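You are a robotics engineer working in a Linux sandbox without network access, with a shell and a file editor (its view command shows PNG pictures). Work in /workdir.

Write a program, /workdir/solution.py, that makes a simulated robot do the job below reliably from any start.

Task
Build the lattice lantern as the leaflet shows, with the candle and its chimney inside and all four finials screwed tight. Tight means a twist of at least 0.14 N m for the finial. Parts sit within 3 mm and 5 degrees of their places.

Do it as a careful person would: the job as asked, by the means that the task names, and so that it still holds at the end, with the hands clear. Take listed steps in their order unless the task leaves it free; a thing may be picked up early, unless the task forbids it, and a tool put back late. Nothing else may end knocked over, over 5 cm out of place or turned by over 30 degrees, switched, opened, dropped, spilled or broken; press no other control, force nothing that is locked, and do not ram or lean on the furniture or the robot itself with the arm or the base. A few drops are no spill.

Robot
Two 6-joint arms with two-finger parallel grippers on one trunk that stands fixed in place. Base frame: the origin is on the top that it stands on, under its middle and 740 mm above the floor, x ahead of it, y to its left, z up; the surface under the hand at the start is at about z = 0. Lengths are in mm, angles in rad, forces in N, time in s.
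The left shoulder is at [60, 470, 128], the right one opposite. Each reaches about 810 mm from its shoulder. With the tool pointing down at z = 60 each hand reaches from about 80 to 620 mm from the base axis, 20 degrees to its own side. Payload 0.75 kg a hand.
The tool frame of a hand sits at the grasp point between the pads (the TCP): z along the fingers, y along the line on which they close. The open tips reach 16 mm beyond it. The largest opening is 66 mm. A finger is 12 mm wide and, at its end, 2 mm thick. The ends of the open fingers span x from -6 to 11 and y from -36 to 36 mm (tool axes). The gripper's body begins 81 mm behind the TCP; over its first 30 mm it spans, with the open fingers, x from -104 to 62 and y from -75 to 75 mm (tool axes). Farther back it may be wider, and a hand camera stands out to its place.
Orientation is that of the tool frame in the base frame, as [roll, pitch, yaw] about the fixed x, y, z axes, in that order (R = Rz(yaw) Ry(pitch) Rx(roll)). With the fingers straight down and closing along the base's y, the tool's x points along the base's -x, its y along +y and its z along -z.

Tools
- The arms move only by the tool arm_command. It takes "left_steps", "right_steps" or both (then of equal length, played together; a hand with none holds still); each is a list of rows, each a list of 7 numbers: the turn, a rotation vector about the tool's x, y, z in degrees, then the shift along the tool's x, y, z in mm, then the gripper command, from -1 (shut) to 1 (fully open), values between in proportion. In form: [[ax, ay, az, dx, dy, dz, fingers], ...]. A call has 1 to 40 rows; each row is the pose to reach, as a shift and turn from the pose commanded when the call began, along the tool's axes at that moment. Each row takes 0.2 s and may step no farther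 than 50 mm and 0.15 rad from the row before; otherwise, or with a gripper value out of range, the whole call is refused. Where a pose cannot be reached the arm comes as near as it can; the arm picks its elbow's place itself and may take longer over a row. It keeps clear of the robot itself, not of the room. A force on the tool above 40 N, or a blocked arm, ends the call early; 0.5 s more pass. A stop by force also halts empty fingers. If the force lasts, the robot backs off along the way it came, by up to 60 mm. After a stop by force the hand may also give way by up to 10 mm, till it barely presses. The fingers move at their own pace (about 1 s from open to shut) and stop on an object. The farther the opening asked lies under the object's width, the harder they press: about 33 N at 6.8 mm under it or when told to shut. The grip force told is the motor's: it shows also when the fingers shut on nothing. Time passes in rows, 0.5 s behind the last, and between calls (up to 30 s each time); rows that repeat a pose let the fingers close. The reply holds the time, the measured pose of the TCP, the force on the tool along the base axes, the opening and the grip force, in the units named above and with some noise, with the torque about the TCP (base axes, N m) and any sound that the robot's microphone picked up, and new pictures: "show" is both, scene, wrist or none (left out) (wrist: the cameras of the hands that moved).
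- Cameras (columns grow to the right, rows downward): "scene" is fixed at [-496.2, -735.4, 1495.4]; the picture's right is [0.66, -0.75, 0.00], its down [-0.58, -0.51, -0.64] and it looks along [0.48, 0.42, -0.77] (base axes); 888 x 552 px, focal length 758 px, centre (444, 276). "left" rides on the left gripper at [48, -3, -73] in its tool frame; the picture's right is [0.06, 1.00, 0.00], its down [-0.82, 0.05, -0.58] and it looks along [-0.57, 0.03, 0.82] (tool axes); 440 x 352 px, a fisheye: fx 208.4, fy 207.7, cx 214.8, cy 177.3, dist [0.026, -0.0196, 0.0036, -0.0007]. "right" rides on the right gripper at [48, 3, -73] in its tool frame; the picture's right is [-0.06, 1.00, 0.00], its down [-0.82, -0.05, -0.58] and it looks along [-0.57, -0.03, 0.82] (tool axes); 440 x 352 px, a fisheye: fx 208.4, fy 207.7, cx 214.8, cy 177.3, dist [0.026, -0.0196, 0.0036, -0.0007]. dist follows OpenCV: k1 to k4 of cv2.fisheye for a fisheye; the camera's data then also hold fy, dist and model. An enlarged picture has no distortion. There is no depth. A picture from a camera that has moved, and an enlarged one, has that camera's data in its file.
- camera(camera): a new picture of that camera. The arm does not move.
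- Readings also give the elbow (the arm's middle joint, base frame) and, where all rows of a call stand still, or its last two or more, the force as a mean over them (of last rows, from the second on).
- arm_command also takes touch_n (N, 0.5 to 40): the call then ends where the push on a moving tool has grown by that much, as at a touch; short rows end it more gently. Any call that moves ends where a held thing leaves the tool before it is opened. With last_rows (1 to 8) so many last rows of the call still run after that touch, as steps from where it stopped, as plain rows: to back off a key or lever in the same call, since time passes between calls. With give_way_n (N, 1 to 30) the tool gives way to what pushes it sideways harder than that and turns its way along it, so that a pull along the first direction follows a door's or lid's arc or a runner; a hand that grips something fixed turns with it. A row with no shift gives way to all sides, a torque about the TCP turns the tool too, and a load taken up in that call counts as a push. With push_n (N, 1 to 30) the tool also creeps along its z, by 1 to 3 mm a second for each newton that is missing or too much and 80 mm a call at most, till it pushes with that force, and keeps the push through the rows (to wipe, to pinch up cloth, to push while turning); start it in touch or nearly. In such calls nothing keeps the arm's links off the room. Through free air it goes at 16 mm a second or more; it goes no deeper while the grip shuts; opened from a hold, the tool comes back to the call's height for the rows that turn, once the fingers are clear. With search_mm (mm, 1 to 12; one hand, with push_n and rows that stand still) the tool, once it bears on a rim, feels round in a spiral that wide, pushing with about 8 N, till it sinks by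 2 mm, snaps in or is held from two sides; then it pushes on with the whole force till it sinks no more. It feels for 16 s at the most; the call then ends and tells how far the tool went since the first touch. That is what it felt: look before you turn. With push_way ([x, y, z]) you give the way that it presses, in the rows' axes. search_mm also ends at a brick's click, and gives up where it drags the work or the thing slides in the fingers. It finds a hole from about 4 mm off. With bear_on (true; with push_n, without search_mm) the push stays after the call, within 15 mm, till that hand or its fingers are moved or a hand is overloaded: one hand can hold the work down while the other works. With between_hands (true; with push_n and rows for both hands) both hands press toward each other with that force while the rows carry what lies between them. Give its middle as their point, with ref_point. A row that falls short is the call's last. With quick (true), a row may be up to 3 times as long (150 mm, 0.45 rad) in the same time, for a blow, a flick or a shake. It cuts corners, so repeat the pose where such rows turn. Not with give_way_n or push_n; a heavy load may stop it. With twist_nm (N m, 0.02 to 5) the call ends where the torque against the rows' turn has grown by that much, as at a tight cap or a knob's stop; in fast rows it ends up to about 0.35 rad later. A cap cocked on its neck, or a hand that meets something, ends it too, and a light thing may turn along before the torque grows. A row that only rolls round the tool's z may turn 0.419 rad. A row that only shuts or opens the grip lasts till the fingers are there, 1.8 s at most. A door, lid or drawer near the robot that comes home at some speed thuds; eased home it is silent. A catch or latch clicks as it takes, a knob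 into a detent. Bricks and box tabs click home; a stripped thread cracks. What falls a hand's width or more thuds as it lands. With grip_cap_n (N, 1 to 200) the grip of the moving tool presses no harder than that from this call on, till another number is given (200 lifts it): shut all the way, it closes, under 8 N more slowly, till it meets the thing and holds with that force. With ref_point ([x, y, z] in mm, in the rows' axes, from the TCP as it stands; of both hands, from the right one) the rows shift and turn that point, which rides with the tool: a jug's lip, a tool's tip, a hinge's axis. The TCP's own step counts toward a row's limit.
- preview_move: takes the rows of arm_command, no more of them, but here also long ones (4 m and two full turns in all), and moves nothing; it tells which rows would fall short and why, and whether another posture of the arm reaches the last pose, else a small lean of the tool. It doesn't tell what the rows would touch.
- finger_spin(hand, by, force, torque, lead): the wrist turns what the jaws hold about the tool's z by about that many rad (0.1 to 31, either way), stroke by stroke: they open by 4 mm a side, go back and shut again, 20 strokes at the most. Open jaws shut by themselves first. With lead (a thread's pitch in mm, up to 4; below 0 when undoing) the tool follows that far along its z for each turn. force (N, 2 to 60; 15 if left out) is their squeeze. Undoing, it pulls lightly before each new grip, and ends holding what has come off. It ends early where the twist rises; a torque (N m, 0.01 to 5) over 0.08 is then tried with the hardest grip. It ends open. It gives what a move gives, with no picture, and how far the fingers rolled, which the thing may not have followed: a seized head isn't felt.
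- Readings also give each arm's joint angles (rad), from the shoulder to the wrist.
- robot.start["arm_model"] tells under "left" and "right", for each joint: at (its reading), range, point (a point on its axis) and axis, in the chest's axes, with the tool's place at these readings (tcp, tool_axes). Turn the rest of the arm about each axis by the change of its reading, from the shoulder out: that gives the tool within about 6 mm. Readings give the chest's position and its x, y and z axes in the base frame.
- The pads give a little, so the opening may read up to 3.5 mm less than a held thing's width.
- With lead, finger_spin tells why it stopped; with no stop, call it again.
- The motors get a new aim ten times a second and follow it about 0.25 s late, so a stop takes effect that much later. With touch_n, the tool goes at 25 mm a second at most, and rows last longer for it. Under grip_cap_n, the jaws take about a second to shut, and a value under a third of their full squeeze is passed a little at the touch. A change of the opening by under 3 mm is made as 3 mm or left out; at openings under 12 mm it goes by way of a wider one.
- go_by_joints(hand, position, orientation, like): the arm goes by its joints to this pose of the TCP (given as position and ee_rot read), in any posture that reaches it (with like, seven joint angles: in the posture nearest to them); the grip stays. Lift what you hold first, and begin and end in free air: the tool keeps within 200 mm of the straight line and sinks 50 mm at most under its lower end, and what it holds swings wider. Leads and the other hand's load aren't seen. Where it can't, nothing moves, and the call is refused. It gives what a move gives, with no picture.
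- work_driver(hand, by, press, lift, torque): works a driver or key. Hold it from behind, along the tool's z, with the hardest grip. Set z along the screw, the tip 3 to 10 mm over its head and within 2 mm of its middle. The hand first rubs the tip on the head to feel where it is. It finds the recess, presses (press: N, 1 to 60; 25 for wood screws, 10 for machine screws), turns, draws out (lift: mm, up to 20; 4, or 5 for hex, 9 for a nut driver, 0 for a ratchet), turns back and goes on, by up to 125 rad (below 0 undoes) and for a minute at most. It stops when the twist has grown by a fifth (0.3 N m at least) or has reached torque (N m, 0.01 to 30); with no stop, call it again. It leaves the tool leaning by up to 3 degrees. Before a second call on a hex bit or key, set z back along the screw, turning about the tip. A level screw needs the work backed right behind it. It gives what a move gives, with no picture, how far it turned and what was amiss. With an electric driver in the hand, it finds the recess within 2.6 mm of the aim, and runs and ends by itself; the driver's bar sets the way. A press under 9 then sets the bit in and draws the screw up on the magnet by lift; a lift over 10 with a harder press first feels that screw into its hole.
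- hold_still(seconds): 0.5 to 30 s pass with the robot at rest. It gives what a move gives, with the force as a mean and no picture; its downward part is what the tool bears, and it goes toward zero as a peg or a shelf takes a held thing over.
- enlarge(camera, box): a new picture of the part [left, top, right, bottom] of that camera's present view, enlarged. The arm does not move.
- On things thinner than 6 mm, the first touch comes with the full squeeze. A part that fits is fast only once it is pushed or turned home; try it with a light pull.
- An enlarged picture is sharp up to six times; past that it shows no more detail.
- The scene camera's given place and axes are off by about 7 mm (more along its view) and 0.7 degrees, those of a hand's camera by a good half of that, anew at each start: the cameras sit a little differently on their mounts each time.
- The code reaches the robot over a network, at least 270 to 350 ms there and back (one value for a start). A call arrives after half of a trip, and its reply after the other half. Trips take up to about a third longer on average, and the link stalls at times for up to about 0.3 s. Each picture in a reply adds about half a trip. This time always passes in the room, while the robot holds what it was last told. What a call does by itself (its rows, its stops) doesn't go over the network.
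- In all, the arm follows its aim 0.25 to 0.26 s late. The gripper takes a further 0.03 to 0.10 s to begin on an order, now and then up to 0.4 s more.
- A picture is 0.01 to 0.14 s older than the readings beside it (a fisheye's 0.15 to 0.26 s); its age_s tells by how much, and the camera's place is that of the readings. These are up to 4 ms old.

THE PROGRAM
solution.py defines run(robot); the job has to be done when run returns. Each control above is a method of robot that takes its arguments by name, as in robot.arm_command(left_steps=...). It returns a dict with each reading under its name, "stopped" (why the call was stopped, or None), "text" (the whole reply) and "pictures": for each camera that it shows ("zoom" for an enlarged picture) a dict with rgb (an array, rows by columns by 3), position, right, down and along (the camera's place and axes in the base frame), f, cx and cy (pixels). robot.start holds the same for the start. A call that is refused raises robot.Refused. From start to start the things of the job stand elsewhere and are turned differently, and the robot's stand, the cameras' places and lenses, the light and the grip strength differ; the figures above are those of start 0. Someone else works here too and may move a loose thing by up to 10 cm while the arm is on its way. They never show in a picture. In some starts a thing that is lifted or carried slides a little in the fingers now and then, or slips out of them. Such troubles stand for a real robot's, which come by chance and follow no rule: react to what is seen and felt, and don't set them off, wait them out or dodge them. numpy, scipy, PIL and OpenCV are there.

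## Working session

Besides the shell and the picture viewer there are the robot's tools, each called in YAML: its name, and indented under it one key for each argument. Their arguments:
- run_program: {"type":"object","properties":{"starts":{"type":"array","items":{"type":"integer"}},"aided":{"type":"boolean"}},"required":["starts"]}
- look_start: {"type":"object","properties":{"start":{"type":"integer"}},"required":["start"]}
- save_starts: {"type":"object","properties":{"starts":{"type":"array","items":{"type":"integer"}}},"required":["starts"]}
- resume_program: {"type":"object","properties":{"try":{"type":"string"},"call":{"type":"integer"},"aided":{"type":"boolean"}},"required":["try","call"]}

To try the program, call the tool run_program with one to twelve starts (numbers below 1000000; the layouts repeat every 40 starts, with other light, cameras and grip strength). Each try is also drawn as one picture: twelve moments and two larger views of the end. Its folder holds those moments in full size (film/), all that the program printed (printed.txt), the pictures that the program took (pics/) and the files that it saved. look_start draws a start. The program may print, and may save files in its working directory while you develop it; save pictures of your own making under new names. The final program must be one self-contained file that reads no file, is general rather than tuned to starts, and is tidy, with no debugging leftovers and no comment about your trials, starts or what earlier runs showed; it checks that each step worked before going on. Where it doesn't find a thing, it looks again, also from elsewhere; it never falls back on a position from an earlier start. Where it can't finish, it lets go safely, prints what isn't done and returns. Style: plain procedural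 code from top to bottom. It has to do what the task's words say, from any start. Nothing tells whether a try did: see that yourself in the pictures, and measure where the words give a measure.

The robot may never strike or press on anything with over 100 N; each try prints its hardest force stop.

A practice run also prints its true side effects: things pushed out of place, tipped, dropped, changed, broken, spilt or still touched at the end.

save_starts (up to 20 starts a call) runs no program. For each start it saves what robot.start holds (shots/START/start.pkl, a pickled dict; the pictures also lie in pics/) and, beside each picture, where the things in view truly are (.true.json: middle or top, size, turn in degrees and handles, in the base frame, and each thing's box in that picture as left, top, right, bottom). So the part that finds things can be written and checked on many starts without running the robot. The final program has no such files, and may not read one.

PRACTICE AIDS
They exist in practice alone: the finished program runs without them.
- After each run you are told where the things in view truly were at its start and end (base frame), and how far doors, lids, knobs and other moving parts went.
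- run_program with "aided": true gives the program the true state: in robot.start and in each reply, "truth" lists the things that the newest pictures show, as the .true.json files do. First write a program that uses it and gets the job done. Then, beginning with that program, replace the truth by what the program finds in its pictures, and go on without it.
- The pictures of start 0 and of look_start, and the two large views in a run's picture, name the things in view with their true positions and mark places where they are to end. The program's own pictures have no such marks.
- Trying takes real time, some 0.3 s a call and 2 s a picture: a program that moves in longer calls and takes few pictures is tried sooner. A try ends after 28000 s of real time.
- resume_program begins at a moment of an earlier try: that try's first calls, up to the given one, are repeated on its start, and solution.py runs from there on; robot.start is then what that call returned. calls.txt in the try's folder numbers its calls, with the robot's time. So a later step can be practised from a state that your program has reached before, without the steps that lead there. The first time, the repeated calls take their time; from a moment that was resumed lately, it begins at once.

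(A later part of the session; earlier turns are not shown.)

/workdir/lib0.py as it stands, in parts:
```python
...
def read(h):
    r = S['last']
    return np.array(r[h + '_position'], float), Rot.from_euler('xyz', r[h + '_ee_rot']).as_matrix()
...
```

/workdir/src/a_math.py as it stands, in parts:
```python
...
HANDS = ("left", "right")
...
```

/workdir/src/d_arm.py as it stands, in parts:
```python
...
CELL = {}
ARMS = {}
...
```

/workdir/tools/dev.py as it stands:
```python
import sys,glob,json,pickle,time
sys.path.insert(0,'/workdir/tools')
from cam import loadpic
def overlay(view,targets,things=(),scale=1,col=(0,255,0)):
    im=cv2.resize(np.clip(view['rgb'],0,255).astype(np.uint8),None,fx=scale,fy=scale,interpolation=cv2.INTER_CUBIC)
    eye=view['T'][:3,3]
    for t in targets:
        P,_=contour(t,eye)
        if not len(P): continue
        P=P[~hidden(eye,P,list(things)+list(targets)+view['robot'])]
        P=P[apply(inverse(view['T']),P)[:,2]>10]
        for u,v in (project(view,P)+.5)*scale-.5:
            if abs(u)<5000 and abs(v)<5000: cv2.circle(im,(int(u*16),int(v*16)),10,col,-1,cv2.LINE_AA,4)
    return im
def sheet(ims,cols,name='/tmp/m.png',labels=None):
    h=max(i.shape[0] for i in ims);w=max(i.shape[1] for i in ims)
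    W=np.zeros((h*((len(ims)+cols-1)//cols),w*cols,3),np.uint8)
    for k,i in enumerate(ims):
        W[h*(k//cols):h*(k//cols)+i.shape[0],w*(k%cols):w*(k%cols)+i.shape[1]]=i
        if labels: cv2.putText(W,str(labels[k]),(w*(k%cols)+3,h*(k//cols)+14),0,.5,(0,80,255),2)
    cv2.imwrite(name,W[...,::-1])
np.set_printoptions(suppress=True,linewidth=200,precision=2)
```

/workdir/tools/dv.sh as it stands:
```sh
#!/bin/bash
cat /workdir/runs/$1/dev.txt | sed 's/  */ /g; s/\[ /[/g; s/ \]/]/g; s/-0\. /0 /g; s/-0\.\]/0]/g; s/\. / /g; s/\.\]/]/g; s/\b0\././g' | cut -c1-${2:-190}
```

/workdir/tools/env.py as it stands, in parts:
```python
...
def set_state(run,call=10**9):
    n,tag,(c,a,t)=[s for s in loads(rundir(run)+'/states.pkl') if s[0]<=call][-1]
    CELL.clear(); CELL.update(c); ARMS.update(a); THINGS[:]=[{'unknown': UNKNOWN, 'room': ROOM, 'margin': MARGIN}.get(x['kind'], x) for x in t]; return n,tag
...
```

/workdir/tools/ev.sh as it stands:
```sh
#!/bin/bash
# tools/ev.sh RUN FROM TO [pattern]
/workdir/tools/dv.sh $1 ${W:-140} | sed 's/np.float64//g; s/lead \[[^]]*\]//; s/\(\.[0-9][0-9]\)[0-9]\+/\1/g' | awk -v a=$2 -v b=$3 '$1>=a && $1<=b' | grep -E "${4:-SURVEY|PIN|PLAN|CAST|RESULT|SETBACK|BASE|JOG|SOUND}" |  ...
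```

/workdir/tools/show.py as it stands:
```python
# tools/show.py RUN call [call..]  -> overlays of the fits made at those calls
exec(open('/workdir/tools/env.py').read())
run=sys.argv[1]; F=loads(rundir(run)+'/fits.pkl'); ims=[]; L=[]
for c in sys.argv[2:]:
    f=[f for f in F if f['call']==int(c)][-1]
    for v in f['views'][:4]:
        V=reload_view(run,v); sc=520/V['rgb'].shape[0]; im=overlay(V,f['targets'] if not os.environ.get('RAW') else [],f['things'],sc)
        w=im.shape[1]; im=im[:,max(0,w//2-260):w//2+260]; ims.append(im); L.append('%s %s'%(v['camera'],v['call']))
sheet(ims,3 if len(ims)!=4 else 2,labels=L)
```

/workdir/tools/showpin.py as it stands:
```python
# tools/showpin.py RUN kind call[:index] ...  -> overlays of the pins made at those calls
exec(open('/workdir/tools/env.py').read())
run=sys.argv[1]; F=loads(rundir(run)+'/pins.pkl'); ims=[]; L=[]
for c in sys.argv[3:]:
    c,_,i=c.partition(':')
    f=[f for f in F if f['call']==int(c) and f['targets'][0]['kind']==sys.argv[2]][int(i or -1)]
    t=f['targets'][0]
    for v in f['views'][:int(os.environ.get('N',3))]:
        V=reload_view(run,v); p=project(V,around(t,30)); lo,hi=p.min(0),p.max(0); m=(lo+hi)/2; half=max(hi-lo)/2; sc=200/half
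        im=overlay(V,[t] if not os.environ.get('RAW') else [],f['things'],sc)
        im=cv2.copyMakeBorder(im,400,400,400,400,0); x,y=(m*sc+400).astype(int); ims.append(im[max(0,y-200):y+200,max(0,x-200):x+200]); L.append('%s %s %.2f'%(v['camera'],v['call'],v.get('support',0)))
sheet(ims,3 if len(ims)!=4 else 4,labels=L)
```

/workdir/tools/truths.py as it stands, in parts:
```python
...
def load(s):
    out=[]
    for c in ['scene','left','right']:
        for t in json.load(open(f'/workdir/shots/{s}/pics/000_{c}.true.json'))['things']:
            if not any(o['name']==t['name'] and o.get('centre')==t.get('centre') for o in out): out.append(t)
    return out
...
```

View /tmp/m.png

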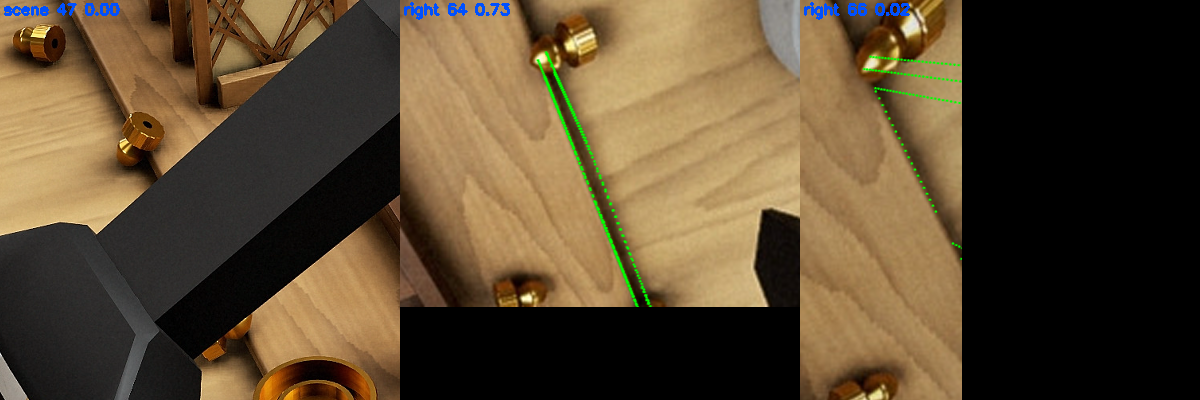

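```bash
cd /workdir && echo 65; tools/ev.sh 026_start65 0 2000 | grep -E "finial|SURVEY|SETB|BASE|SOUND" | cut -c1-110; echo 54; tools/ev.sh 026_start54 0 2000 | grep -E "finial|SURVEY|SETB|BASE|SOUND" | cut -c1-110
```

```text
65
82 SURVEY [50 -550 570 420]
88 PIN finial [247 -127 22] by [0 2 0] lean 102 sc .58 s .55
90 PIN finial [247 -127 22] by [0 0 0] lean 101 sc .60 s .59
90 PIN finial [235 -302 23] by [1 2 1] lean 101 sc .52 s .53
92 PIN finial [235 -302 23] by [0 0 0] lean 101 sc .52 s .56
92 PIN finial [214 -20 21] by [-2 0 0] lean 100 sc .42 s .43
94 PIN finial [214 -21 21] by [0 0 0] lean 101 sc .48 s .56
94 PIN finial [162 97 13] by [2 0 1] lean 140 sc .33 s .26
94 PIN finial [519 241 15] by [0 -2 0] lean 0 sc .27 s .29
97 PIN finial [519 240 15] by [0 0 0] lean 1 sc .28 s .28
97 PLAN finial right tilt -70 w 21 drop 0 merit -11 [223 -32 24] lean 101 [439 -454 4]
119 PIN finial [442 -455 16] by [10 2 -2] lean 0 sc .53 s .61
134 BASE [301 -5] -4.4 .75
149 BASE [287 1] .4 .65
397 SETBACK stopped in row 6 (left hand): the held thing left the tool; the commanded pose is now the measured
735 PLAN finial right tilt 130 w 21 drop 0 merit -16 [243 -142 25] lean 101 [307 -197 25]
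756 PIN finial [293 -202 21] by [1 0 -1] lean 101 sc .62 s .58
756 PLAN finial right tilt 60 w 21 drop 0 merit -12 [306 -197 24] lean 101 [108 -54 4]
775 PIN finial [108 -52 16] by [3 8 -2] lean 1 sc .62 s .62
775 PLAN finial left tilt 0 w 21 drop 0 merit -20 [109 -52 1] lean 1 seat
789 SETBACK stopped in row 6 (left hand): the held thing left the tool; the commanded pose is now the measured
795 PIN finial [108 -61 16] by [0 -11 -37] lean 1 sc .62 s .49
795 PLAN finial left tilt 0 w 21 drop 0 merit -20 [108 -60 1] lean 1 seat
898 RESULT finial True [.2 -.1 .1 0 .1 -.4] .59
898 PLAN finial right tilt 60 w 21 drop 0 merit -14 [221 -306 26] lean 101 [122 -86 4]
917 PIN finial [119 -87 16] by [-6 -6 -2] lean 1 sc .55 s .61
917 PLAN finial left tilt 0 w 21 drop 0 merit -20 [119 -88 1] lean 1 seat
1020 RESULT finial True [.3 .2 .1 -.1 -.2 -.5] .54
1020 PLAN finial right tilt 0 w 21 drop 0 merit -16 [442 -455 1] lean 0 seat
1125 RESULT finial True [.5 -.6 .4 .2 -.2 .3] .51
1167 SURVEY [50 -550 570 420]
1167 PIN finial [162 96 24] by [2 -1 8] lean 21 sc .36 s .28
1167 PIN finial [519 240 15] by [0 -2 0] lean 0 sc .27 s .29
1169 PIN finial [519 240 15] by [0 0 0] lean 0 sc .28 s .23
1209 SURVEY [50 -550 570 420]
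1209 PIN finial [167 95 12] by [3 -2 0] lean 137 sc .35 s .25
1209 PIN finial [519 240 15] by [-4 2 5] lean 0 sc .29 s .31
1211 PIN finial [519 240 15] by [0 -1 0] lean 1 sc .30 s .26
1251 SURVEY [50 -550 570 420]
1251 PIN finial [162 99 18] by [2 -2 -4] lean 51 sc .37 s .21
1251 PIN finial [519 240 14] by [0 -2 -1] lean 0 sc .30 s .22
54
81 SURVEY [50 -550 570 420]
81 PIN finial [217 -81 21] by [-3 4 -6] lean 100 sc .48 s .53
84 PIN finial [217 -81 21] by [0 0 0] lean 102 sc .46 s .58
84 PIN finial [191 74 8] by [-1 2 -1] lean 102 sc .44 s .39
87 PIN finial [191 74 9] by [0 0 0] lean 101 sc .49 s .51
87 PIN finial [243 26 21] by [0 -1 -1] lean 101 sc .39 s .44
90 PIN finial [243 26 21] by [0 0 0] lean 101 sc .45 s .47
90 PIN finial [285 -258 21] by [3 2 0] lean 101 sc .35 s .57
93 PIN finial [285 -258 21] by [0 0 0] lean 101 sc .44 s .61
93 PLAN finial right tilt 60 w 21 drop 0 merit -4 [230 -88 24] lean 102 [425 -477 4]
110 PIN finial [427 -478 13] by [8 -1 -5] lean 0 sc .53 s .54
110 PLAN finial left tilt 100 w 21 drop 0 merit -11 [234 15 24] lean 101 [140 113 13]
129 PIN finial [132 124 9] by [1 0 -3] lean 102 sc .49 s .56
142 BASE [318 13] .2 .68
157 BASE [295 -4] -4.7 .72
172 BASE [285 0] -1.7 .63
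791 PLAN finial left tilt 60 w 21 drop 0 merit -8 [141 113 12] lean 102 [433 360 4]
812 PIN finial [435 359 14] by [7 -2 -3] lean 0 sc .49 s .59
812 PLAN finial left tilt 0 w 21 drop 0 merit -19 [435 359 -1] lean 0 seat
916 RESULT finial True [.1 -.1 -.5 -.3 -.4 .1] .51
916 PLAN finial right tilt 60 w 21 drop 0 merit -17 [291 -244 24] lean 101 [111 13 4]
939 PIN finial [112 11 15] by [5 -6 -3] lean 0 sc .51 s .54
939 PLAN finial left tilt 0 w 21 drop 0 merit -15 [112 11 0] lean 0 seat
1043 RESULT finial True [.3 .1 0 -.2 0 .1] .54
1043 PLAN finial right tilt 0 w 21 drop 0 merit -15 [427 -478 -2] lean 0 seat
1142 RESULT finial True [.4 0 -.2 .1 -.4 .1] .53
1184 SURVEY [50 -550 570 420]
1184 PIN finial [193 73 9] by [1 5 -13] lean 106 sc .40 s .32
1186 PIN finial [191 74 8] by [-2 1 -1] lean 102 sc .41 s .44
1226 SURVEY [50 -550 570 420]
1226 PIN finial [191 69 16] by [3 1 0] lean 101 sc .42 s .16
1226 PIN finial [573 181 9] by [-2 -4 -1] lean 101 sc .26 s .25
1266 SURVEY [50 -550 570 420]
1266 PIN finial [190 70 16] by [-2 1 -5] lean 98 sc .42 s .22
1266 PIN finial [574 183 9] by [-1 -2 0] lean 99 sc .24 s .23
```

```bash
cd /workdir && N=4 python3 tools/showpin.py 026_start65 finial 94:1 1167:0 && cp /tmp/m.png /tmp/m1.png; N=4 python3 tools/showpin.py 026_start54 finial 87:0 1186:0; echo 69; tools/ev.sh 026_start69 0 2000 | grep -E "finial|SURVEY|SETB|BASE|SOUND" | cut -c1-110
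```

```text
69
81 SURVEY [50 -550 570 420]
96 PIN finial [254 301 22] by [4 -1 -2] lean 139 sc .45 s .28
99 PIN finial [253 298 22] by [-1 -3 0] lean 100 sc .44 s .37
99 PIN finial [374 135 22] by [0 -2 -2] lean 102 sc .43 s .36
101 PIN finial [374 135 21] by [0 0 -1] lean 102 sc .42 s .47
101 PIN finial [228 -202 17] by [-3 0 -7] lean 131 sc .38 s .30
104 PIN finial [227 -203 22] by [-1 -1 4] lean 100 sc .42 s .49
104 PIN finial [249 34 21] by [11 2 -6] lean 100 sc .36 s .47
108 PIN finial [249 34 21] by [0 0 0] lean 100 sc .39 s .48
108 PIN finial [258 313 23] by [-4 -14 13] lean 96 sc .29 s .31
110 PIN finial [253 298 22] by [-6 -15 -1] lean 101 sc .30 s .37
110 PIN finial [313 -215 27] by [-5 -4 3] lean 0 sc .29 s .21
110 PIN finial [572 198 14] by [-2 1 -1] lean 0 sc .25 s .19
110 PLAN finial right tilt 130 w 21 drop 0 merit -11 [235 31 24] lean 100 [129 -164 13]
127 PIN finial [124 -165 9] by [4 9 -3] lean 102 sc .46 s .31
138 SURVEY [20 -295 280 -35]
138 PIN finial [120 -173 9] by [-2 0 0] lean 101 sc .50 s .50
140 PIN finial [120 -173 9] by [0 0 -1] lean 101 sc .52 s .55
180 SURVEY [50 -550 570 420]
180 PIN finial [245 295 24] by [-6 -3 0] lean 139 sc .42 s .26
180 PIN finial [586 196 9] by [11 -2 -6] lean 101 sc .33 s .20
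180 PIN finial [376 138 21] by [6 1 -3] lean 139 sc .30 s .35
180 PIN finial [257 311 24] by [-5 -16 14] lean 97 sc .29 s .37
182 PIN finial [253 298 22] by [-5 -13 -2] lean 100 sc .35 s .35
194 BASE [325 17] -.9 .65
211 BASE [298 -11] -2.0 .63
226 BASE [284 1] 1.2 .61
507 SETBACK the post sticks
850 PLAN finial left tilt 70 w 21 drop 0 merit -17 [362 126 24] lean 102 [358 275 16]
868 PIN finial [359 278 27] by [3 9 -3] lean 0 sc .50 s .34
879 SURVEY [229 148 489 408]
879 PIN finial [359 279 27] by [0 1 0] lean 0 sc .60 s .41
881 PIN finial [359 279 26] by [0 0 0] lean 1 sc .60 s .43
881 PIN finial [253 297 24] by [0 -1 0] lean 139 sc .42 s .29
883 PIN finial [253 298 23] by [0 0 -1] lean 101 sc .42 s .39
923 SURVEY [50 -550 570 420]
923 PIN finial [253 298 24] by [-2 -1 0] lean 139 sc .41 s .29
925 PIN finial [253 298 22] by [0 0 -2] lean 101 sc .41 s .34
925 PIN finial [258 312 23] by [-5 -16 13] lean 100 sc .30 s .38
927 PIN finial [253 298 21] by [-5 -14 -1] lean 101 sc .36 s .33
927 PIN finial [572 198 14] by [-3 1 -1] lean 0 sc .22 s .17
927 PLAN finial left tilt 0 w 21 drop 0 merit -21 [358 278 11] lean 1 seat
930 SETBACK the finial is not where it was
935 PIN finial [359 279 28] by [0 0 1] lean 1 sc .63 s .32
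946 SURVEY [229 149 489 409]
946 PIN finial [358 279 27] by [-1 0 0] lean 0 sc .57 s .37
948 PIN finial [359 278 27] by [0 0 0] lean 1 sc .57 s .43
948 PIN finial [253 298 23] by [0 -1 -1] lean 101 sc .47 s .34
950 PIN finial [253 298 21] by [0 0 -2] lean 100 sc .46 s .44
950 PLAN finial left tilt 0 w 21 drop 0 merit -21 [358 278 12] lean 1 seat
953 SETBACK the finial is not where it was
958 PIN finial [359 279 26] by [1 0 -1] lean 1 sc .62 s .34
969 SURVEY [229 149 489 409]
969 PIN finial [359 279 27] by [-1 0 0] lean 1 sc .61 s .47
971 PIN finial [359 279 27] by [0 0 0] lean 0 sc .61 s .49
971 PLAN finial left tilt 0 w 21 drop 0 merit -21 [359 278 12] lean 0 seat
974 SETBACK the finial is not where it was
979 PIN finial [359 279 27] by [1 0 -1] lean 1 sc .65 s .31
990 SURVEY [229 149 489 409]
990 PIN finial [359 279 27] by [-1 0 0] lean 1 sc .59 s .38
992 PIN finial [359 279 27] by [0 0 0] lean 2 sc .60 s .43
992 PLAN finial left tilt 0 w 21 drop 0 merit -21 [358 278 12] lean 2 seat
995 SETBACK the finial is not where it was
1000 PIN finial [360 279 27] by [1 0 0] lean 1 sc .64 s .34
1011 SURVEY [230 149 490 409]
1011 PIN finial [359 279 27] by [-1 0 0] lean 0 sc .57 s .42
1013 PIN finial [359 279 26] by [0 0 0] lean 0 sc .59 s .47
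1013 PLAN finial left tilt 0 w 21 drop 0 merit -21 [359 279 11] lean 0 seat
1016 SETBACK the finial is not where it was
1021 PIN finial [364 286 24] by [5 8 -2] lean 139 sc .62 s .22
1032 SURVEY [234 156 494 416]
1032 PIN finial [358 279 27] by [-1 1 0] lean 1 sc .55 s .39
1034 PIN finial [359 278 26] by [0 0 0] lean 0 sc .57 s .45
1034 PLAN finial left tilt 0 w 21 drop 0 merit -21 [358 278 11] lean 0 seat
1037 SETBACK the finial is not where it was
1042 PIN finial [359 279 27] by [0 1 1] lean 0 sc .61 s .32
1053 SURVEY [229 149 489 409]
1053 PIN finial [358 279 27] by [0 0 0] lean 1 sc .60 s .43
1055 PIN finial [358 279 27] by [0 0 0] lean 2 sc .60 s .46
1055 PLAN finial left tilt 0 w 21 drop 0 merit -21 [358 278 12] lean 2 seat
1058 SETBACK the finial is not where it was
1063 PIN finial [360 278 27] by [1 0 1] lean 1 sc .65 s .32
1074 SURVEY [230 148 490 408]
1074 PIN finial [359 279 27] by [-1 1 0] lean 0 sc .58 s .38
1076 PIN finial [359 279 27] by [0 0 0] lean 1 sc .59 s .42
1076 PLAN finial left tilt 0 w 21 drop 0 merit -21 [359 279 12] lean 1 seat
1079 SETBACK the finial is not where it was
1084 PIN finial [360 281 28] by [2 2 1] lean 0 sc .64 s .24
1095 SURVEY [230 151 490 411]
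1095 PIN finial [359 279 27] by [2 -2 0] lean 0 sc .54 s .35
1097 PIN finial [359 279 27] by [0 0 0] lean 0 sc .59 s .42
1137 SURVEY [50 -550 570 420]
1137 PIN finial [359 279 27] by [1 0 0] lean 2 sc .52 s .32
1139 PIN finial [359 279 27] by [0 0 0] lean 4 sc .54 s .36
1139 PIN finial [257 312 22] by [6 9 -5] lean 101 sc .28 s .32
1139 PIN finial [572 198 14] by [-2 0 -1] lean 0 sc .24 s .20
1139 PLAN finial left tilt 60 w 21 drop 0 merit -4 [241 289 24] lean 100 [367 303 16]
1142 SETBACK the finial is not where it was
1147 PIN finial [253 298 21] by [1 1 1] lean 104 sc .51 s .39
1158 SURVEY [123 168 383 428]
1158 PIN finial [358 279 28] by [2 1 1] lean 0 sc .49 s .38
1160 PIN finial [358 279 28] by [0 0 0] lean 0 sc .49 s .42
1160 PIN finial [253 298 22] by [-1 0 0] lean 101 sc .42 s .35
1162 PIN finial [253 298 21] by [0 0 0] lean 101 sc .45 s .44
```

View /tmp/m1.png

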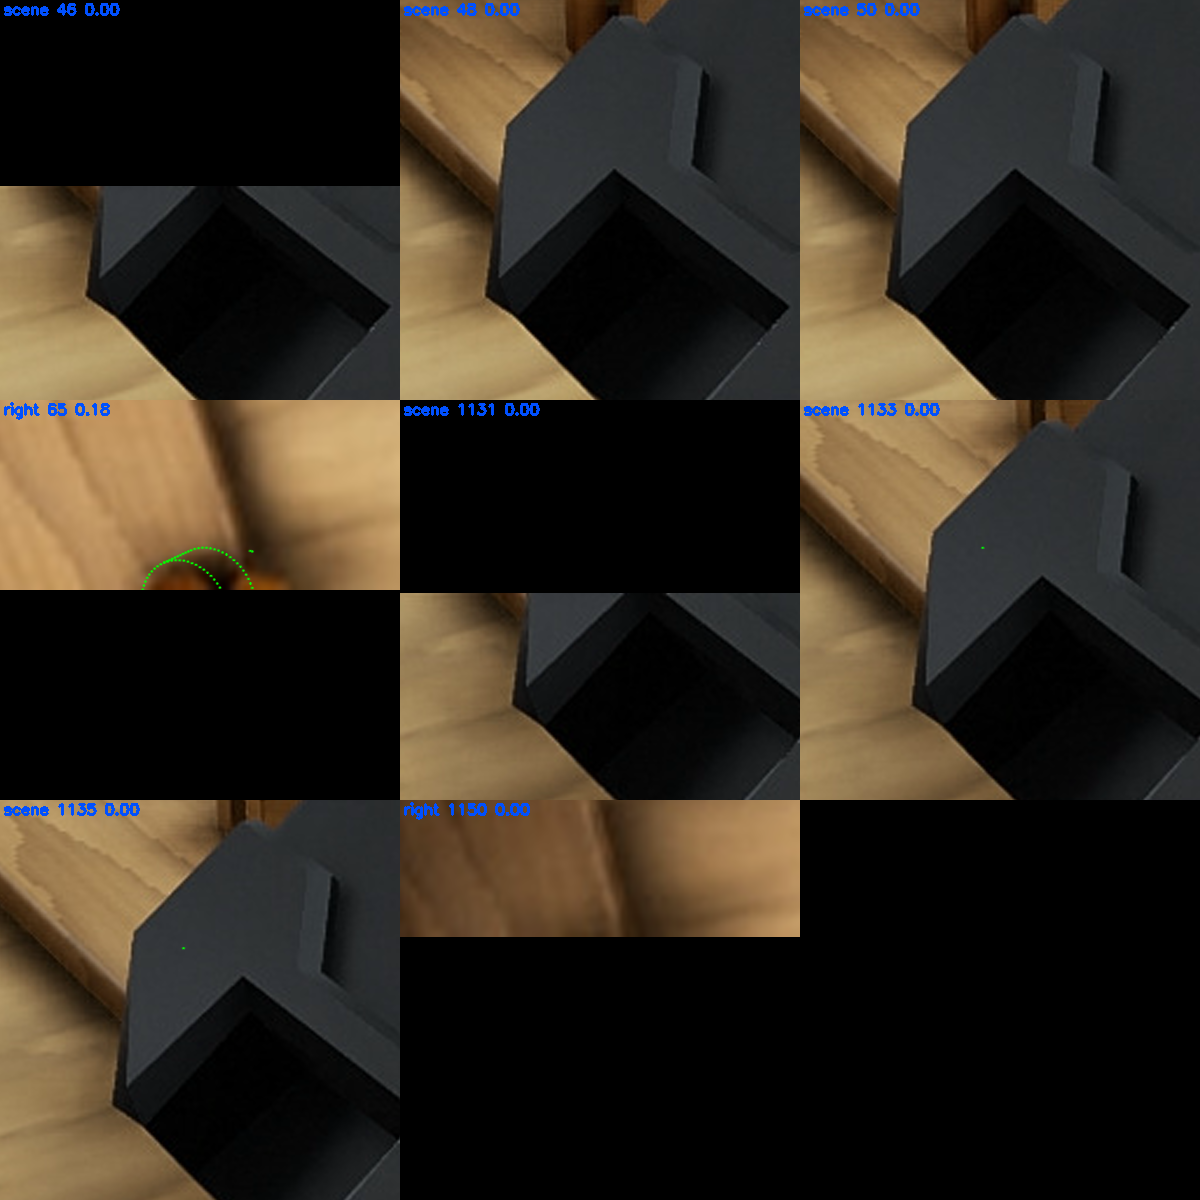

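View /tmp/m.png

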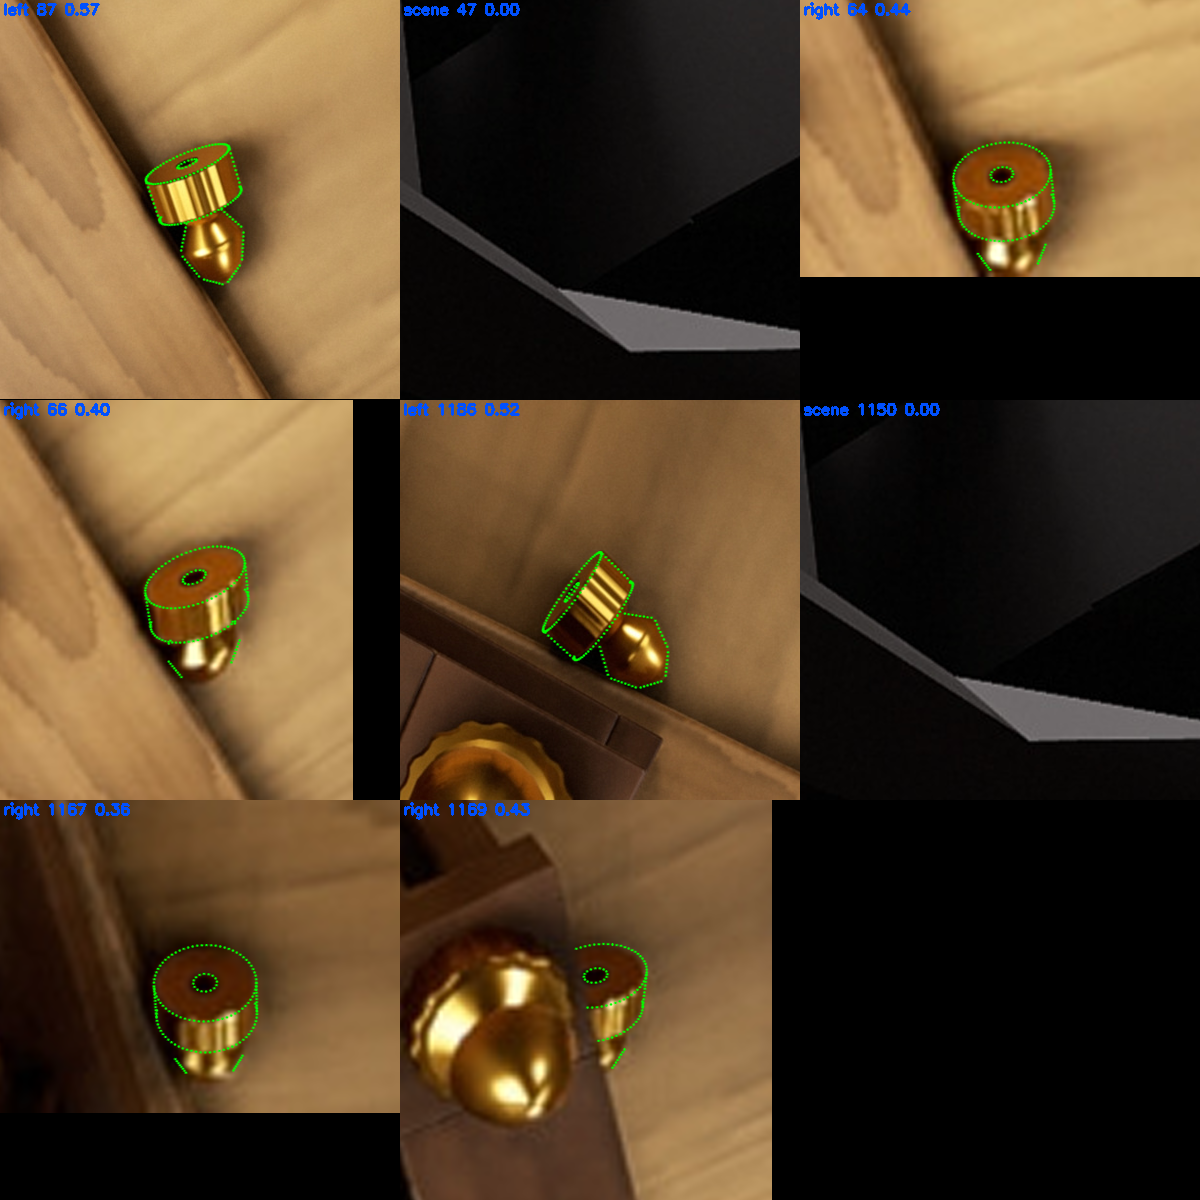

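```bash
cd /workdir && sed -i "s/for v in f\['views'\]\[:int/for v in [v for v in f['views'] if v.get('support',0)>0][:int/; s/sc=200\/half/sc=150\/half/; s/y-200):y+200/y-150):y+150/; s/x-200):x+200/x-150):x+150/; s/sheet(ims,3 if len(ims)!=4 else 4/sheet(ims,4/" tools/showpin.py; N=4 python3 tools/showpin.py 026_start65 finial 94:1 1167:0 1209:0 && cp /tmp/m.png /tmp/m1.png; N=4 python3 tools/showpin.py 026_start69 finial 99:0 935 948:0 1147
```

```text
(no output)
```

View /tmp/m1.png

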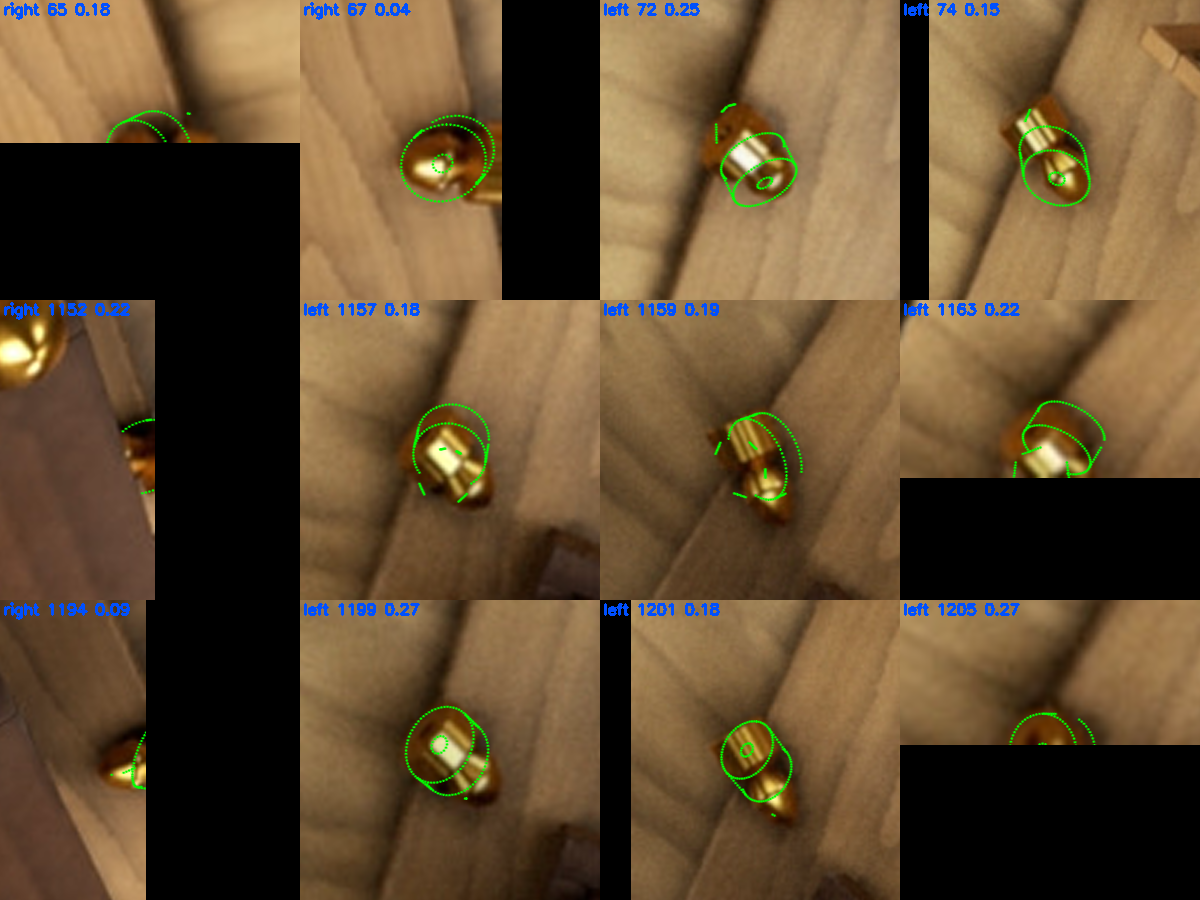

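View /tmp/m.png

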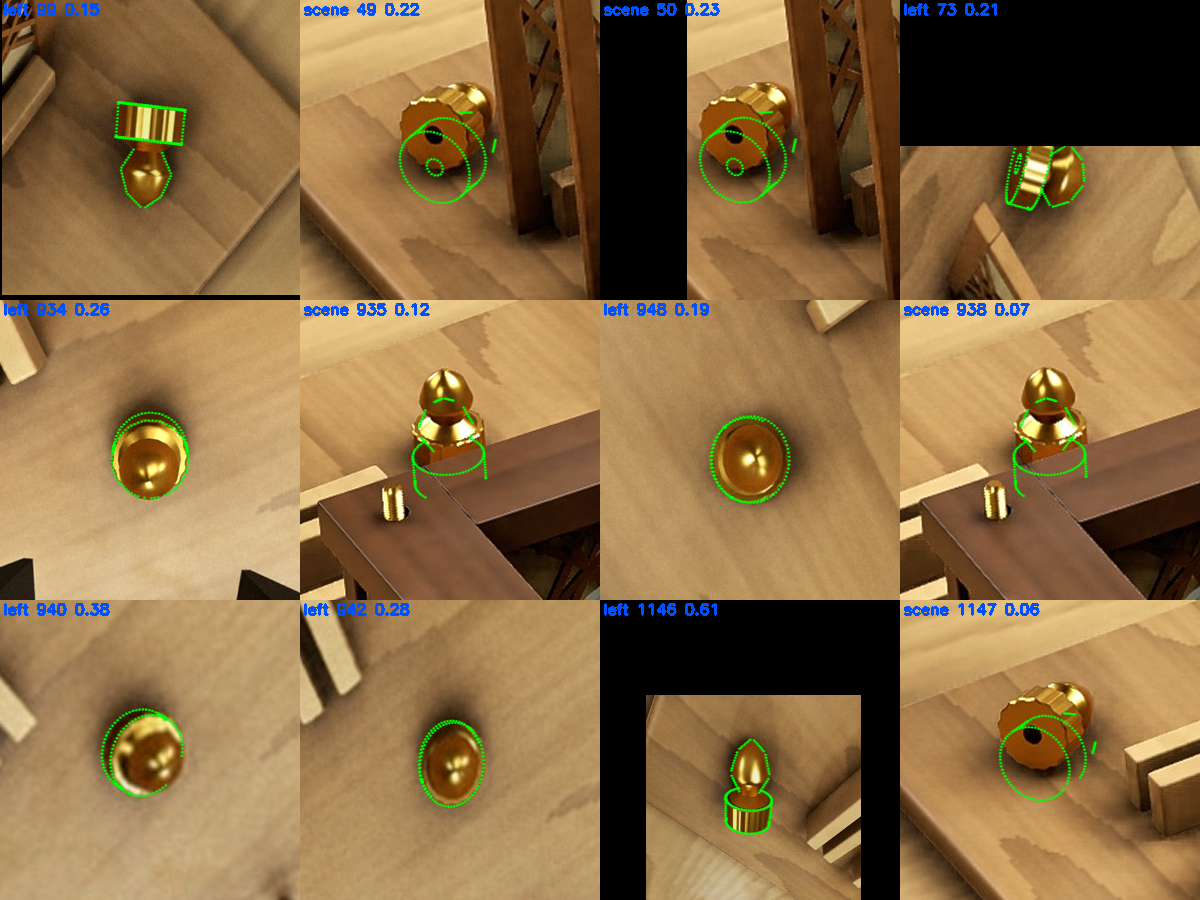

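```bash
cd /workdir && for s in 41 65 69 48 49 51 54 60 45 42; do echo $s $(tools/dv.sh 026_start$s | grep -E "fit base.*\| s[0-9]" | head -1 | cut -c1-80) $(tools/dv.sh 026_start$s | grep -E "fit (board|leaflet)" | cut -d'|' -f1 | cut -d' ' -f3-); done; python3 tools/show.py 026_start69 $(tools/dv.sh 026_start69 | grep -E "fit base.*\| s[0-9]" | head -1 | cut -d' ' -f1); echo 51; tools/ev.sh 026_start51 0 2000 "PLAN|SETB|RESULT|BASE|JOG|SOUND|CAST|PIN post" | cut -c1-110
```

```text
41 42 fit base .77 | s42 .77 | [0 0 0 0 0 0] board .35 board .23 board .23 board .20 board .11 board .08 board .24 board .18 board .19 leaflet .47
65 43 fit base .74 | s43 .74 | [-.4 -.7 .6 0 0 0] board .38 board .27 board .28 board .21 board .11 board .09 board .22 board .20 board .22 leaflet .46
69 42 fit base .56 | s42 .56 | [0 .1 -.1 0 .1 0] board .35 board .29 board .28 board .14 board .11 board .10 board .14 board .16 board .16 leaflet .52
48 41 fit base .79 | s41 .79 | [0 0 0 0 0 0] board .39 board .31 board .29 board .19 board .11 board .10 board .19 board .17 board .16 leaflet .62
49 43 fit base .76 | s43 .76 | [0 0 0 0 0 0] board .39 board .29 board .31 board .17 board .10 board .09 board .21 board .14 board .14 leaflet .52
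51 41 fit base .75 | s41 .75 | [-.1 -.1 .2 0 0 0] board .37 board .31 board .29 board .17 board .11 board .10 board .21 board .16 board .17 leaflet .46
54 42 fit base .66 | s42 .66 | [0 .1 -.1 0 0 0] board .41 leaflet .45
60 42 fit base .80 | s42 .80 | [.2 .5 -.6 -.1 0 .1] board .34 board .26 board .25 board .16 board .09 board .07 board .25 board .17 board .19 leaflet .56
45 41 fit base .77 | s41 .77 | [0 0 0 0 0 0] board .37 board .31 board .31 board .11 board .08 board .09 board .17 board .15 board .15 leaflet .57
42 42 fit base .79 | s42 .79 | [.1 .2 -.2 0 0 0] board .41 leaflet .56
51
80 PIN post [384 100 74] by [-1 0 0] lean 0 sc .31 s .67
80 PIN post [387 265 75] by [-2 -1 0] lean 0 sc .30 s .65
80 PIN post [386 210 75] by [-6 -3 0] lean 0 sc .25 s .63
104 BASE [356 -78] -2.2 .76
104 PLAN finial left tilt 130 w 25 drop 0 merit -20 [248 54 24] lean 100 [125 -80 13]
140 BASE [289 -14] -8.2 .74
155 BASE [295 0] -3.1 .71
171 BASE [285 3] -.0 .73
171 PLAN cup right tilt 10 w 60 drop 0 merit -12 [196 -196 12] lean 0 seat
208 RESULT cup True [-.6 -.5 .1 .4 .3 0] .70
208 PLAN candle right tilt 10 w 32 drop 0 merit -10 [220 -418 12] lean 0 seat
267 RESULT candle True [.5 -.5 -1 -.2 -.1 -.1] .66
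267 PLAN chimney right tilt 20 w 52 drop 0 merit -1 [164 -349 11] lean 0 seat
323 RESULT chimney True [-.8 -.2 .7 -.2 -.2 0] .52
323 PLAN post left tilt 45 w 22 drop 10 merit -12 [387 265 12] lean 0 seat
367 RESULT post False [-.8 .8 6 .1 .5 0] .70
367 JOG
383 RESULT post True [-.3 -.2 0 .1 .2 .3] .65
383 PLAN post left tilt 35 w 22 drop 0 merit -7 [386 210 12] lean 0 seat
425 RESULT post False [.1 .2 6.1 -.1 0 11.7] .67
425 JOG
444 RESULT post True [.8 -.9 -.1 -.1 -.1 -.6] .64
444 PLAN post left tilt 25 w 22 drop 0 merit -6 [386 155 12] lean 0 seat
499 SETBACK the post sticks
505 CAST post .27 -> .30 [5.8 .7 7.7 .2 -.3 6.4]
505 RESULT post False [3.6 -5.9 9.7 -.3 -.3 4.9] .30
505 PLAN post left tilt -30 w 22 drop 0 merit -10 [342 58 38] lean 0 seat
509 SETBACK the post is not where it was
519 CAST base .10 -> .54 [-11.6 -4.2 0 0 0 4.1]
519 CAST post .22 -> .22 [0 -.3 -.1 -.1 0 0]
531 PIN post [399 -25 24] by [0 -15 1] lean 88 sc .12 s .26
531 PIN post [398 15 24] by [3 -13 1] lean 88 sc .12 s .23
571 PIN post [498 -308 10] by [3 0 -1] lean 87 sc .23 s .30
574 PIN post [498 -307 10] by [0 0 0] lean 90 sc .24 s .36
574 PIN post [499 -239 13] by [0 -8 2] lean 89 sc .21 s .34
576 PIN post [501 -250 15] by [2 -11 1] lean 89 sc .22 s .32
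576 PIN post [507 -150 12] by [4 12 1] lean 90 sc .21 s .33
578 PIN post [506 -139 10] by [-1 11 -2] lean 89 sc .20 s .32
578 PIN post [497 -259 14] by [-1 0 3] lean 89 sc .21 s .34
580 PIN post [499 -252 12] by [2 7 -2] lean 89 sc .22 s .31
580 RESULT post False [3.3 18.5 2.5 -.2 .1 .1] .22
580 PLAN post left tilt -25 w 22 drop 0 merit -7 [384 100 12] lean 0 seat
625 RESULT post False [.6 -.8 5.6 -.6 -.2 -.3] .52
625 JOG
641 RESULT post True [.1 -.6 0 -.1 -.1 1.2] .60
683 PIN post [178 21 34] by [6 -3 11] lean 102 sc .24 s .47
683 PIN post [512 -33 12] by [1 4 1] lean 90 sc .22 s .32
686 PIN post [513 -35 12] by [1 -3 0] lean 90 sc .21 s .27
686 PIN post [494 -320 12] by [0 -13 1] lean 91 sc .22 s .28
686 PIN post [496 -293 12] by [1 -13 1] lean 91 sc .22 s .24
726 PIN post [494 -309 13] by [0 3 2] lean 90 sc .23 s .32
729 PIN post [497 -311 11] by [3 -3 -2] lean 90 sc .21 s .35
729 PIN post [183 18 40] by [7 2 17] lean 116 sc .22 s .53
732 PIN post [182 17 41] by [-1 0 1] lean 118 sc .30 s .59
```

View /tmp/m.png

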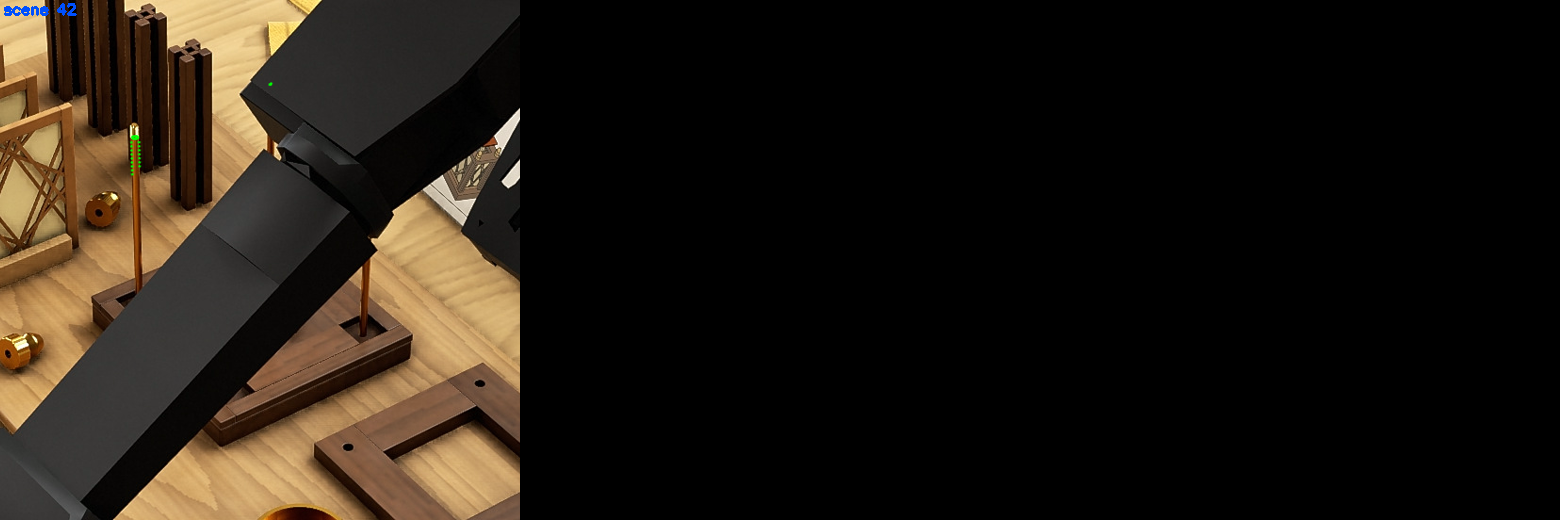

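```bash
cd /workdir && cat > /tmp/a.py <<'E'
exec(open('/workdir/tools/env.py').read())
P=[]
for s in range(40):
    p=pickle.load(open(f'shots/{s}/start.pkl','rb'))['pictures']['scene']; P.append(list(p['position'])+[p['f']])
print(np.round(P)[np.argsort(np.array(P)[:,1])].astype(int).tolist())
for s in (41,65,69,48,49,51,54,60,45,42):
    set_state(f'026_start{s}',45); print(s,CELL['scene'][:3,3].round(),np.round(CELL['lenses']['scene']['position']), [ARMS[h]['joints'].round(2) for h in HANDS])
E
python3 /tmp/a.py; tools/dv.sh 026_start51 150 | awk '$1>=455 && $1<=520'
```

```text
[[-672, -1500, 1576, 758], [-701, -1326, 1576, 758], [-312, -1244, 1108, 758], [-463, -1145, 1195, 758], [-557, -1132, 1109, 758], [-437, -1131, 1196, 758], [-831, -1046, 1079, 758], [-598, -1044, 1181, 758], [-409, -1022, 1296, 758], [-278, -997, 1446, 758], [-274, -958, 1427, 758], [-468, -951, 1385, 758], [-383, -945, 1361, 758], [-521, -922, 1269, 758], [-216, -914, 979, 758], [-627, -910, 1246, 758], [-518, -901, 1411, 758], [-468, -897, 1334, 758], [-700, -874, 1270, 758], [-463, -870, 1370, 758], [-308, -857, 960, 758], [-237, -833, 980, 758], [67, -832, 1145, 758], [-430, -831, 1540, 758], [-306, -811, 948, 758], [-265, -774, 1047, 758], [-510, -763, 862, 758], [-496, -735, 1495, 758], [-252, -732, 1050, 758], [-289, -599, 1130, 758], [-186, -598, 820, 576], [76, -131, 1062, 516], [96, -17, 1064, 670], [-187, 386, 786, 639], [-237, 393, 772, 718], [-328, 436, 1158, 758], [-270, 449, 677, 758], [-266, 564, 616, 665], [181, 702, 708, 616], [61, 777, 1080, 758]]
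41 [-95. 436. 879.] [-86. 439. 888.] [array([-0.1 , -0.6 ,  1.65, -0.  ,  1.49,  1.6 ]), array([ 0.09, -0.61,  1.65,  0.01,  1.5 ,  1.6 ])]
65 [ -711. -1615.  1214.] [ -710. -1628.  1202.] [array([-0.1 , -0.61,  1.65,  0.  ,  1.5 ,  1.6 ]), array([ 0.1 , -0.6 ,  1.65,  0.  ,  1.5 ,  1.6 ])]
69 [-265. -952.  960.] [-274. -953.  953.] [array([-0.1 , -0.61,  1.65, -0.  ,  1.5 ,  1.6 ]), array([ 0.09, -0.61,  1.65, -0.  ,  1.5 ,  1.6 ])]
48 [-486.  838. 1322.] [-478.  833. 1314.] [array([-0.1 , -0.61,  1.65,  0.  ,  1.5 ,  1.6 ]), array([ 0.09, -0.61,  1.64,  0.01,  1.51,  1.59])]
49 [-338. -806.  914.] [-345. -815.  913.] [array([-0.1 , -0.6 ,  1.64,  0.01,  1.5 ,  1.59]), array([ 0.1 , -0.61,  1.66,  0.  ,  1.5 ,  1.6 ])]
51 [ -709. -1020.  1110.] [ -690. -1034.  1107.] [array([-0.1 , -0.61,  1.65,  0.01,  1.5 ,  1.6 ]), array([ 0.09, -0.61,  1.65,  0.01,  1.5 ,  1.59])]
54 [ 247. -698.  778.] [ 250. -708.  779.] [array([-0.1 , -0.61,  1.65,  0.01,  1.5 ,  1.6 ]), array([ 0.1 , -0.61,  1.66, -0.  ,  1.5 ,  1.6 ])]
60 [-149. -994.  905.] [ -140. -1006.   900.] [array([-0.1 , -0.6 ,  1.64,  0.  ,  1.5 ,  1.6 ]), array([ 0.1 , -0.61,  1.66, -0.01,  1.5 ,  1.6 ])]
45 [-149. -526.  824.] [-161. -525.  828.] [array([-0.1 , -0.61,  1.65,  0.  ,  1.5 ,  1.6 ]), array([ 0.1 , -0.62,  1.66, -0.  ,  1.49,  1.6 ])]
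42 [ -540. -1036.  1204.] [ -539. -1054.  1208.] [array([-0.1 , -0.61,  1.65,  0.01,  1.5 ,  1.6 ]), array([ 0.11, -0.6 ,  1.65, -0.  ,  1.5 ,  1.6 ])]
460 fit post .67 base .56 | l458 .58 r459 .58 s460 .68 | [.2 .6 .5 -.8 -.1 -.3] [0 0 0 0 0 0]
461 move_ -> [0 1.5 -1.1 .7 .3 .1] z 182.1 lead [-1 -33 -12 0 9 0] Fz 11
464 fit post .68 base .56 | l462 .57 r463 .58 s464 .67 | [0 .1 .2 .1 0 -.1] [0 0 0 0 0 0]
465 servo [.7 -.3 -5.1] z 182.1
466 servo [.7 -.3 -3.3] z 180.3
467 servo [1.1 -.1 1.7] z 175.3
468 servo [1.4 -.8 2.2] z 174.8
469 servo [.7 -.8 1.6] z 175.4
470 servo [-.8 1 -1.8] z 175.8
471 servo [-1.4 1.9 -2.7] z 174.7
472 servo [-1.6 2.3 -3.9] z 174.5
473 servo [-1.6 2.3 -4.1] z 174.6
474 servo [-1.5 1.8 -4.1] z 174.8
475 sway -> [-.4 -.8 -6.6 .6 .6 -.4] z 174.6 lead [-1 1 1 3 10 -1] Fz 14
476 sway -> [.1 -.5 -6.6 .4 .4 .1] z 174.6 lead [-1 6 0 1 3 0] Fz 0
479 fit post .67 base .57 | l477 .57 r478 .58 s479 .66 | [-.1 -.1 -.3 -.7 -.5 -.1] [0 0 0 0 0 0]
480 move_ -> [.2 .1 3.4 -.5 -.3 .3] z 184.6 lead [-1 -8 -10 2 -4 -7] Fz -13
481 move_ -> [-.2 .2 .1 0 .2 0] z 180.9 lead [1 -1 -17 1 4 -6] Fz -8
484 fit post .68 base .57 | l482 .57 r483 .59 s484 .67 | [.1 -.1 0 0 0 0] [-.1 0 0 0 0 0]
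485 servo [-1 1 -1] z 178.0
486 servo [.2 .4 0] z 177.0
487 servo [.4 -.3 -.4] z 174.4
488 servo [.2 -.2 1.2] z 170.8
489 servo [-.5 .1 .4] z 169.6
490 servo [.3 -.7 -1.3] z 166.9
493 fit post .67 base .56 | l491 .55 r492 .58 s493 .66 | [0 .1 .2 0 0 -.1] [0 0 0 0 0 0]
494 fingers left [0 4] 21.8 5.3 z 287.1
495 move_ -> [-.5 2.4 -13.8 1.4 1 .1] z 149.0 lead [2 -22 11 -1 -6 4] Fz 13
496 move_ -> [-1 2.8 -6.1 1.1 .7 -.3] z 125.1 lead [4 13 -5 -1 10 7] Fz 11
497 move_ -> [-.7 3.8 -4.4 1.1 .2 -.4] z 99.5 lead [3 10 0 6 6 6] Fz 11
498 move_ -> [-2.1 6.2 -10.5 1.6 .6 -.1] z 80.0 lead [1 14 12 17 1 2] Fz 21
499 move_ -> [-4.7 15 -29.8 3.8 2.3 -.1] z 79.7 lead [8 40 25 25 9 7] Fz 35
499 SETBACK the post sticks
501 fingers left [30] 29.5 .1 z 200.4
502 move_ -> [-.8 -.7 .2 .2 .2 -.1] z 237.8 lead [0 -34 -22 2 9 -7] Fz -8
505 fit post .27 base .46 | l503 .08 r504 .37 s505 .54 | [.2 2.4 0 .1 -.1 -1.7] [0 -.2 0 0 0 0]
505 fit post .18 base .52 | l503 .09 r504 .33 s505 .47 | [-1.8 -.8 -1.7 .4 -.2 -.3] [.1 .2 0 0 0 0]
505 CAST post .27 -> .30 [5.8 .7 7.7 .2 -.3 6.4]
505 RESULT post False [3.6 -5.9 9.7 -.3 -.3 4.9] .30
505 PLAN post left tilt -30 w 22 drop 0 merit -10 [342 58 38] lean 0 seat
509 fit post .31 | l508 .16 s509 .42 | [-1.2 -1.3 .1 .5 -.4 -.4] [-.1 .3 0 0 0 0]
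509 SETBACK the post is not where it was
511 fingers left [36] 35.6 .0 z 219.9
512 move_ -> [-1.2 -1.7 .1 .1 .2 -.2] z 254.8 lead [5 3 -26 0 9 9] Fz -10
519 CAST base .10 -> .54 [-11.6 -4.2 0 0 0 4.1]
519 fit post .22 base .57 | l514 .07 r515 .32 s516 .58 | [.2 -2 .6 .1 .2 3.8] [0 .2 0 0 0 0]
519 fit post .19 base .57 | l514 .07 r515 .27 s516 .59 | [-.1 0 1.3 -.3 .1 -.7] [0 -.1 0 0 0 0]
519 CAST post .22 -> .22 [0 -.3 -.1 -.1 0 0]
```

```bash
cd /workdir && python3 tools/show.py 026_start51 493 505
```

```text
(no output)
```

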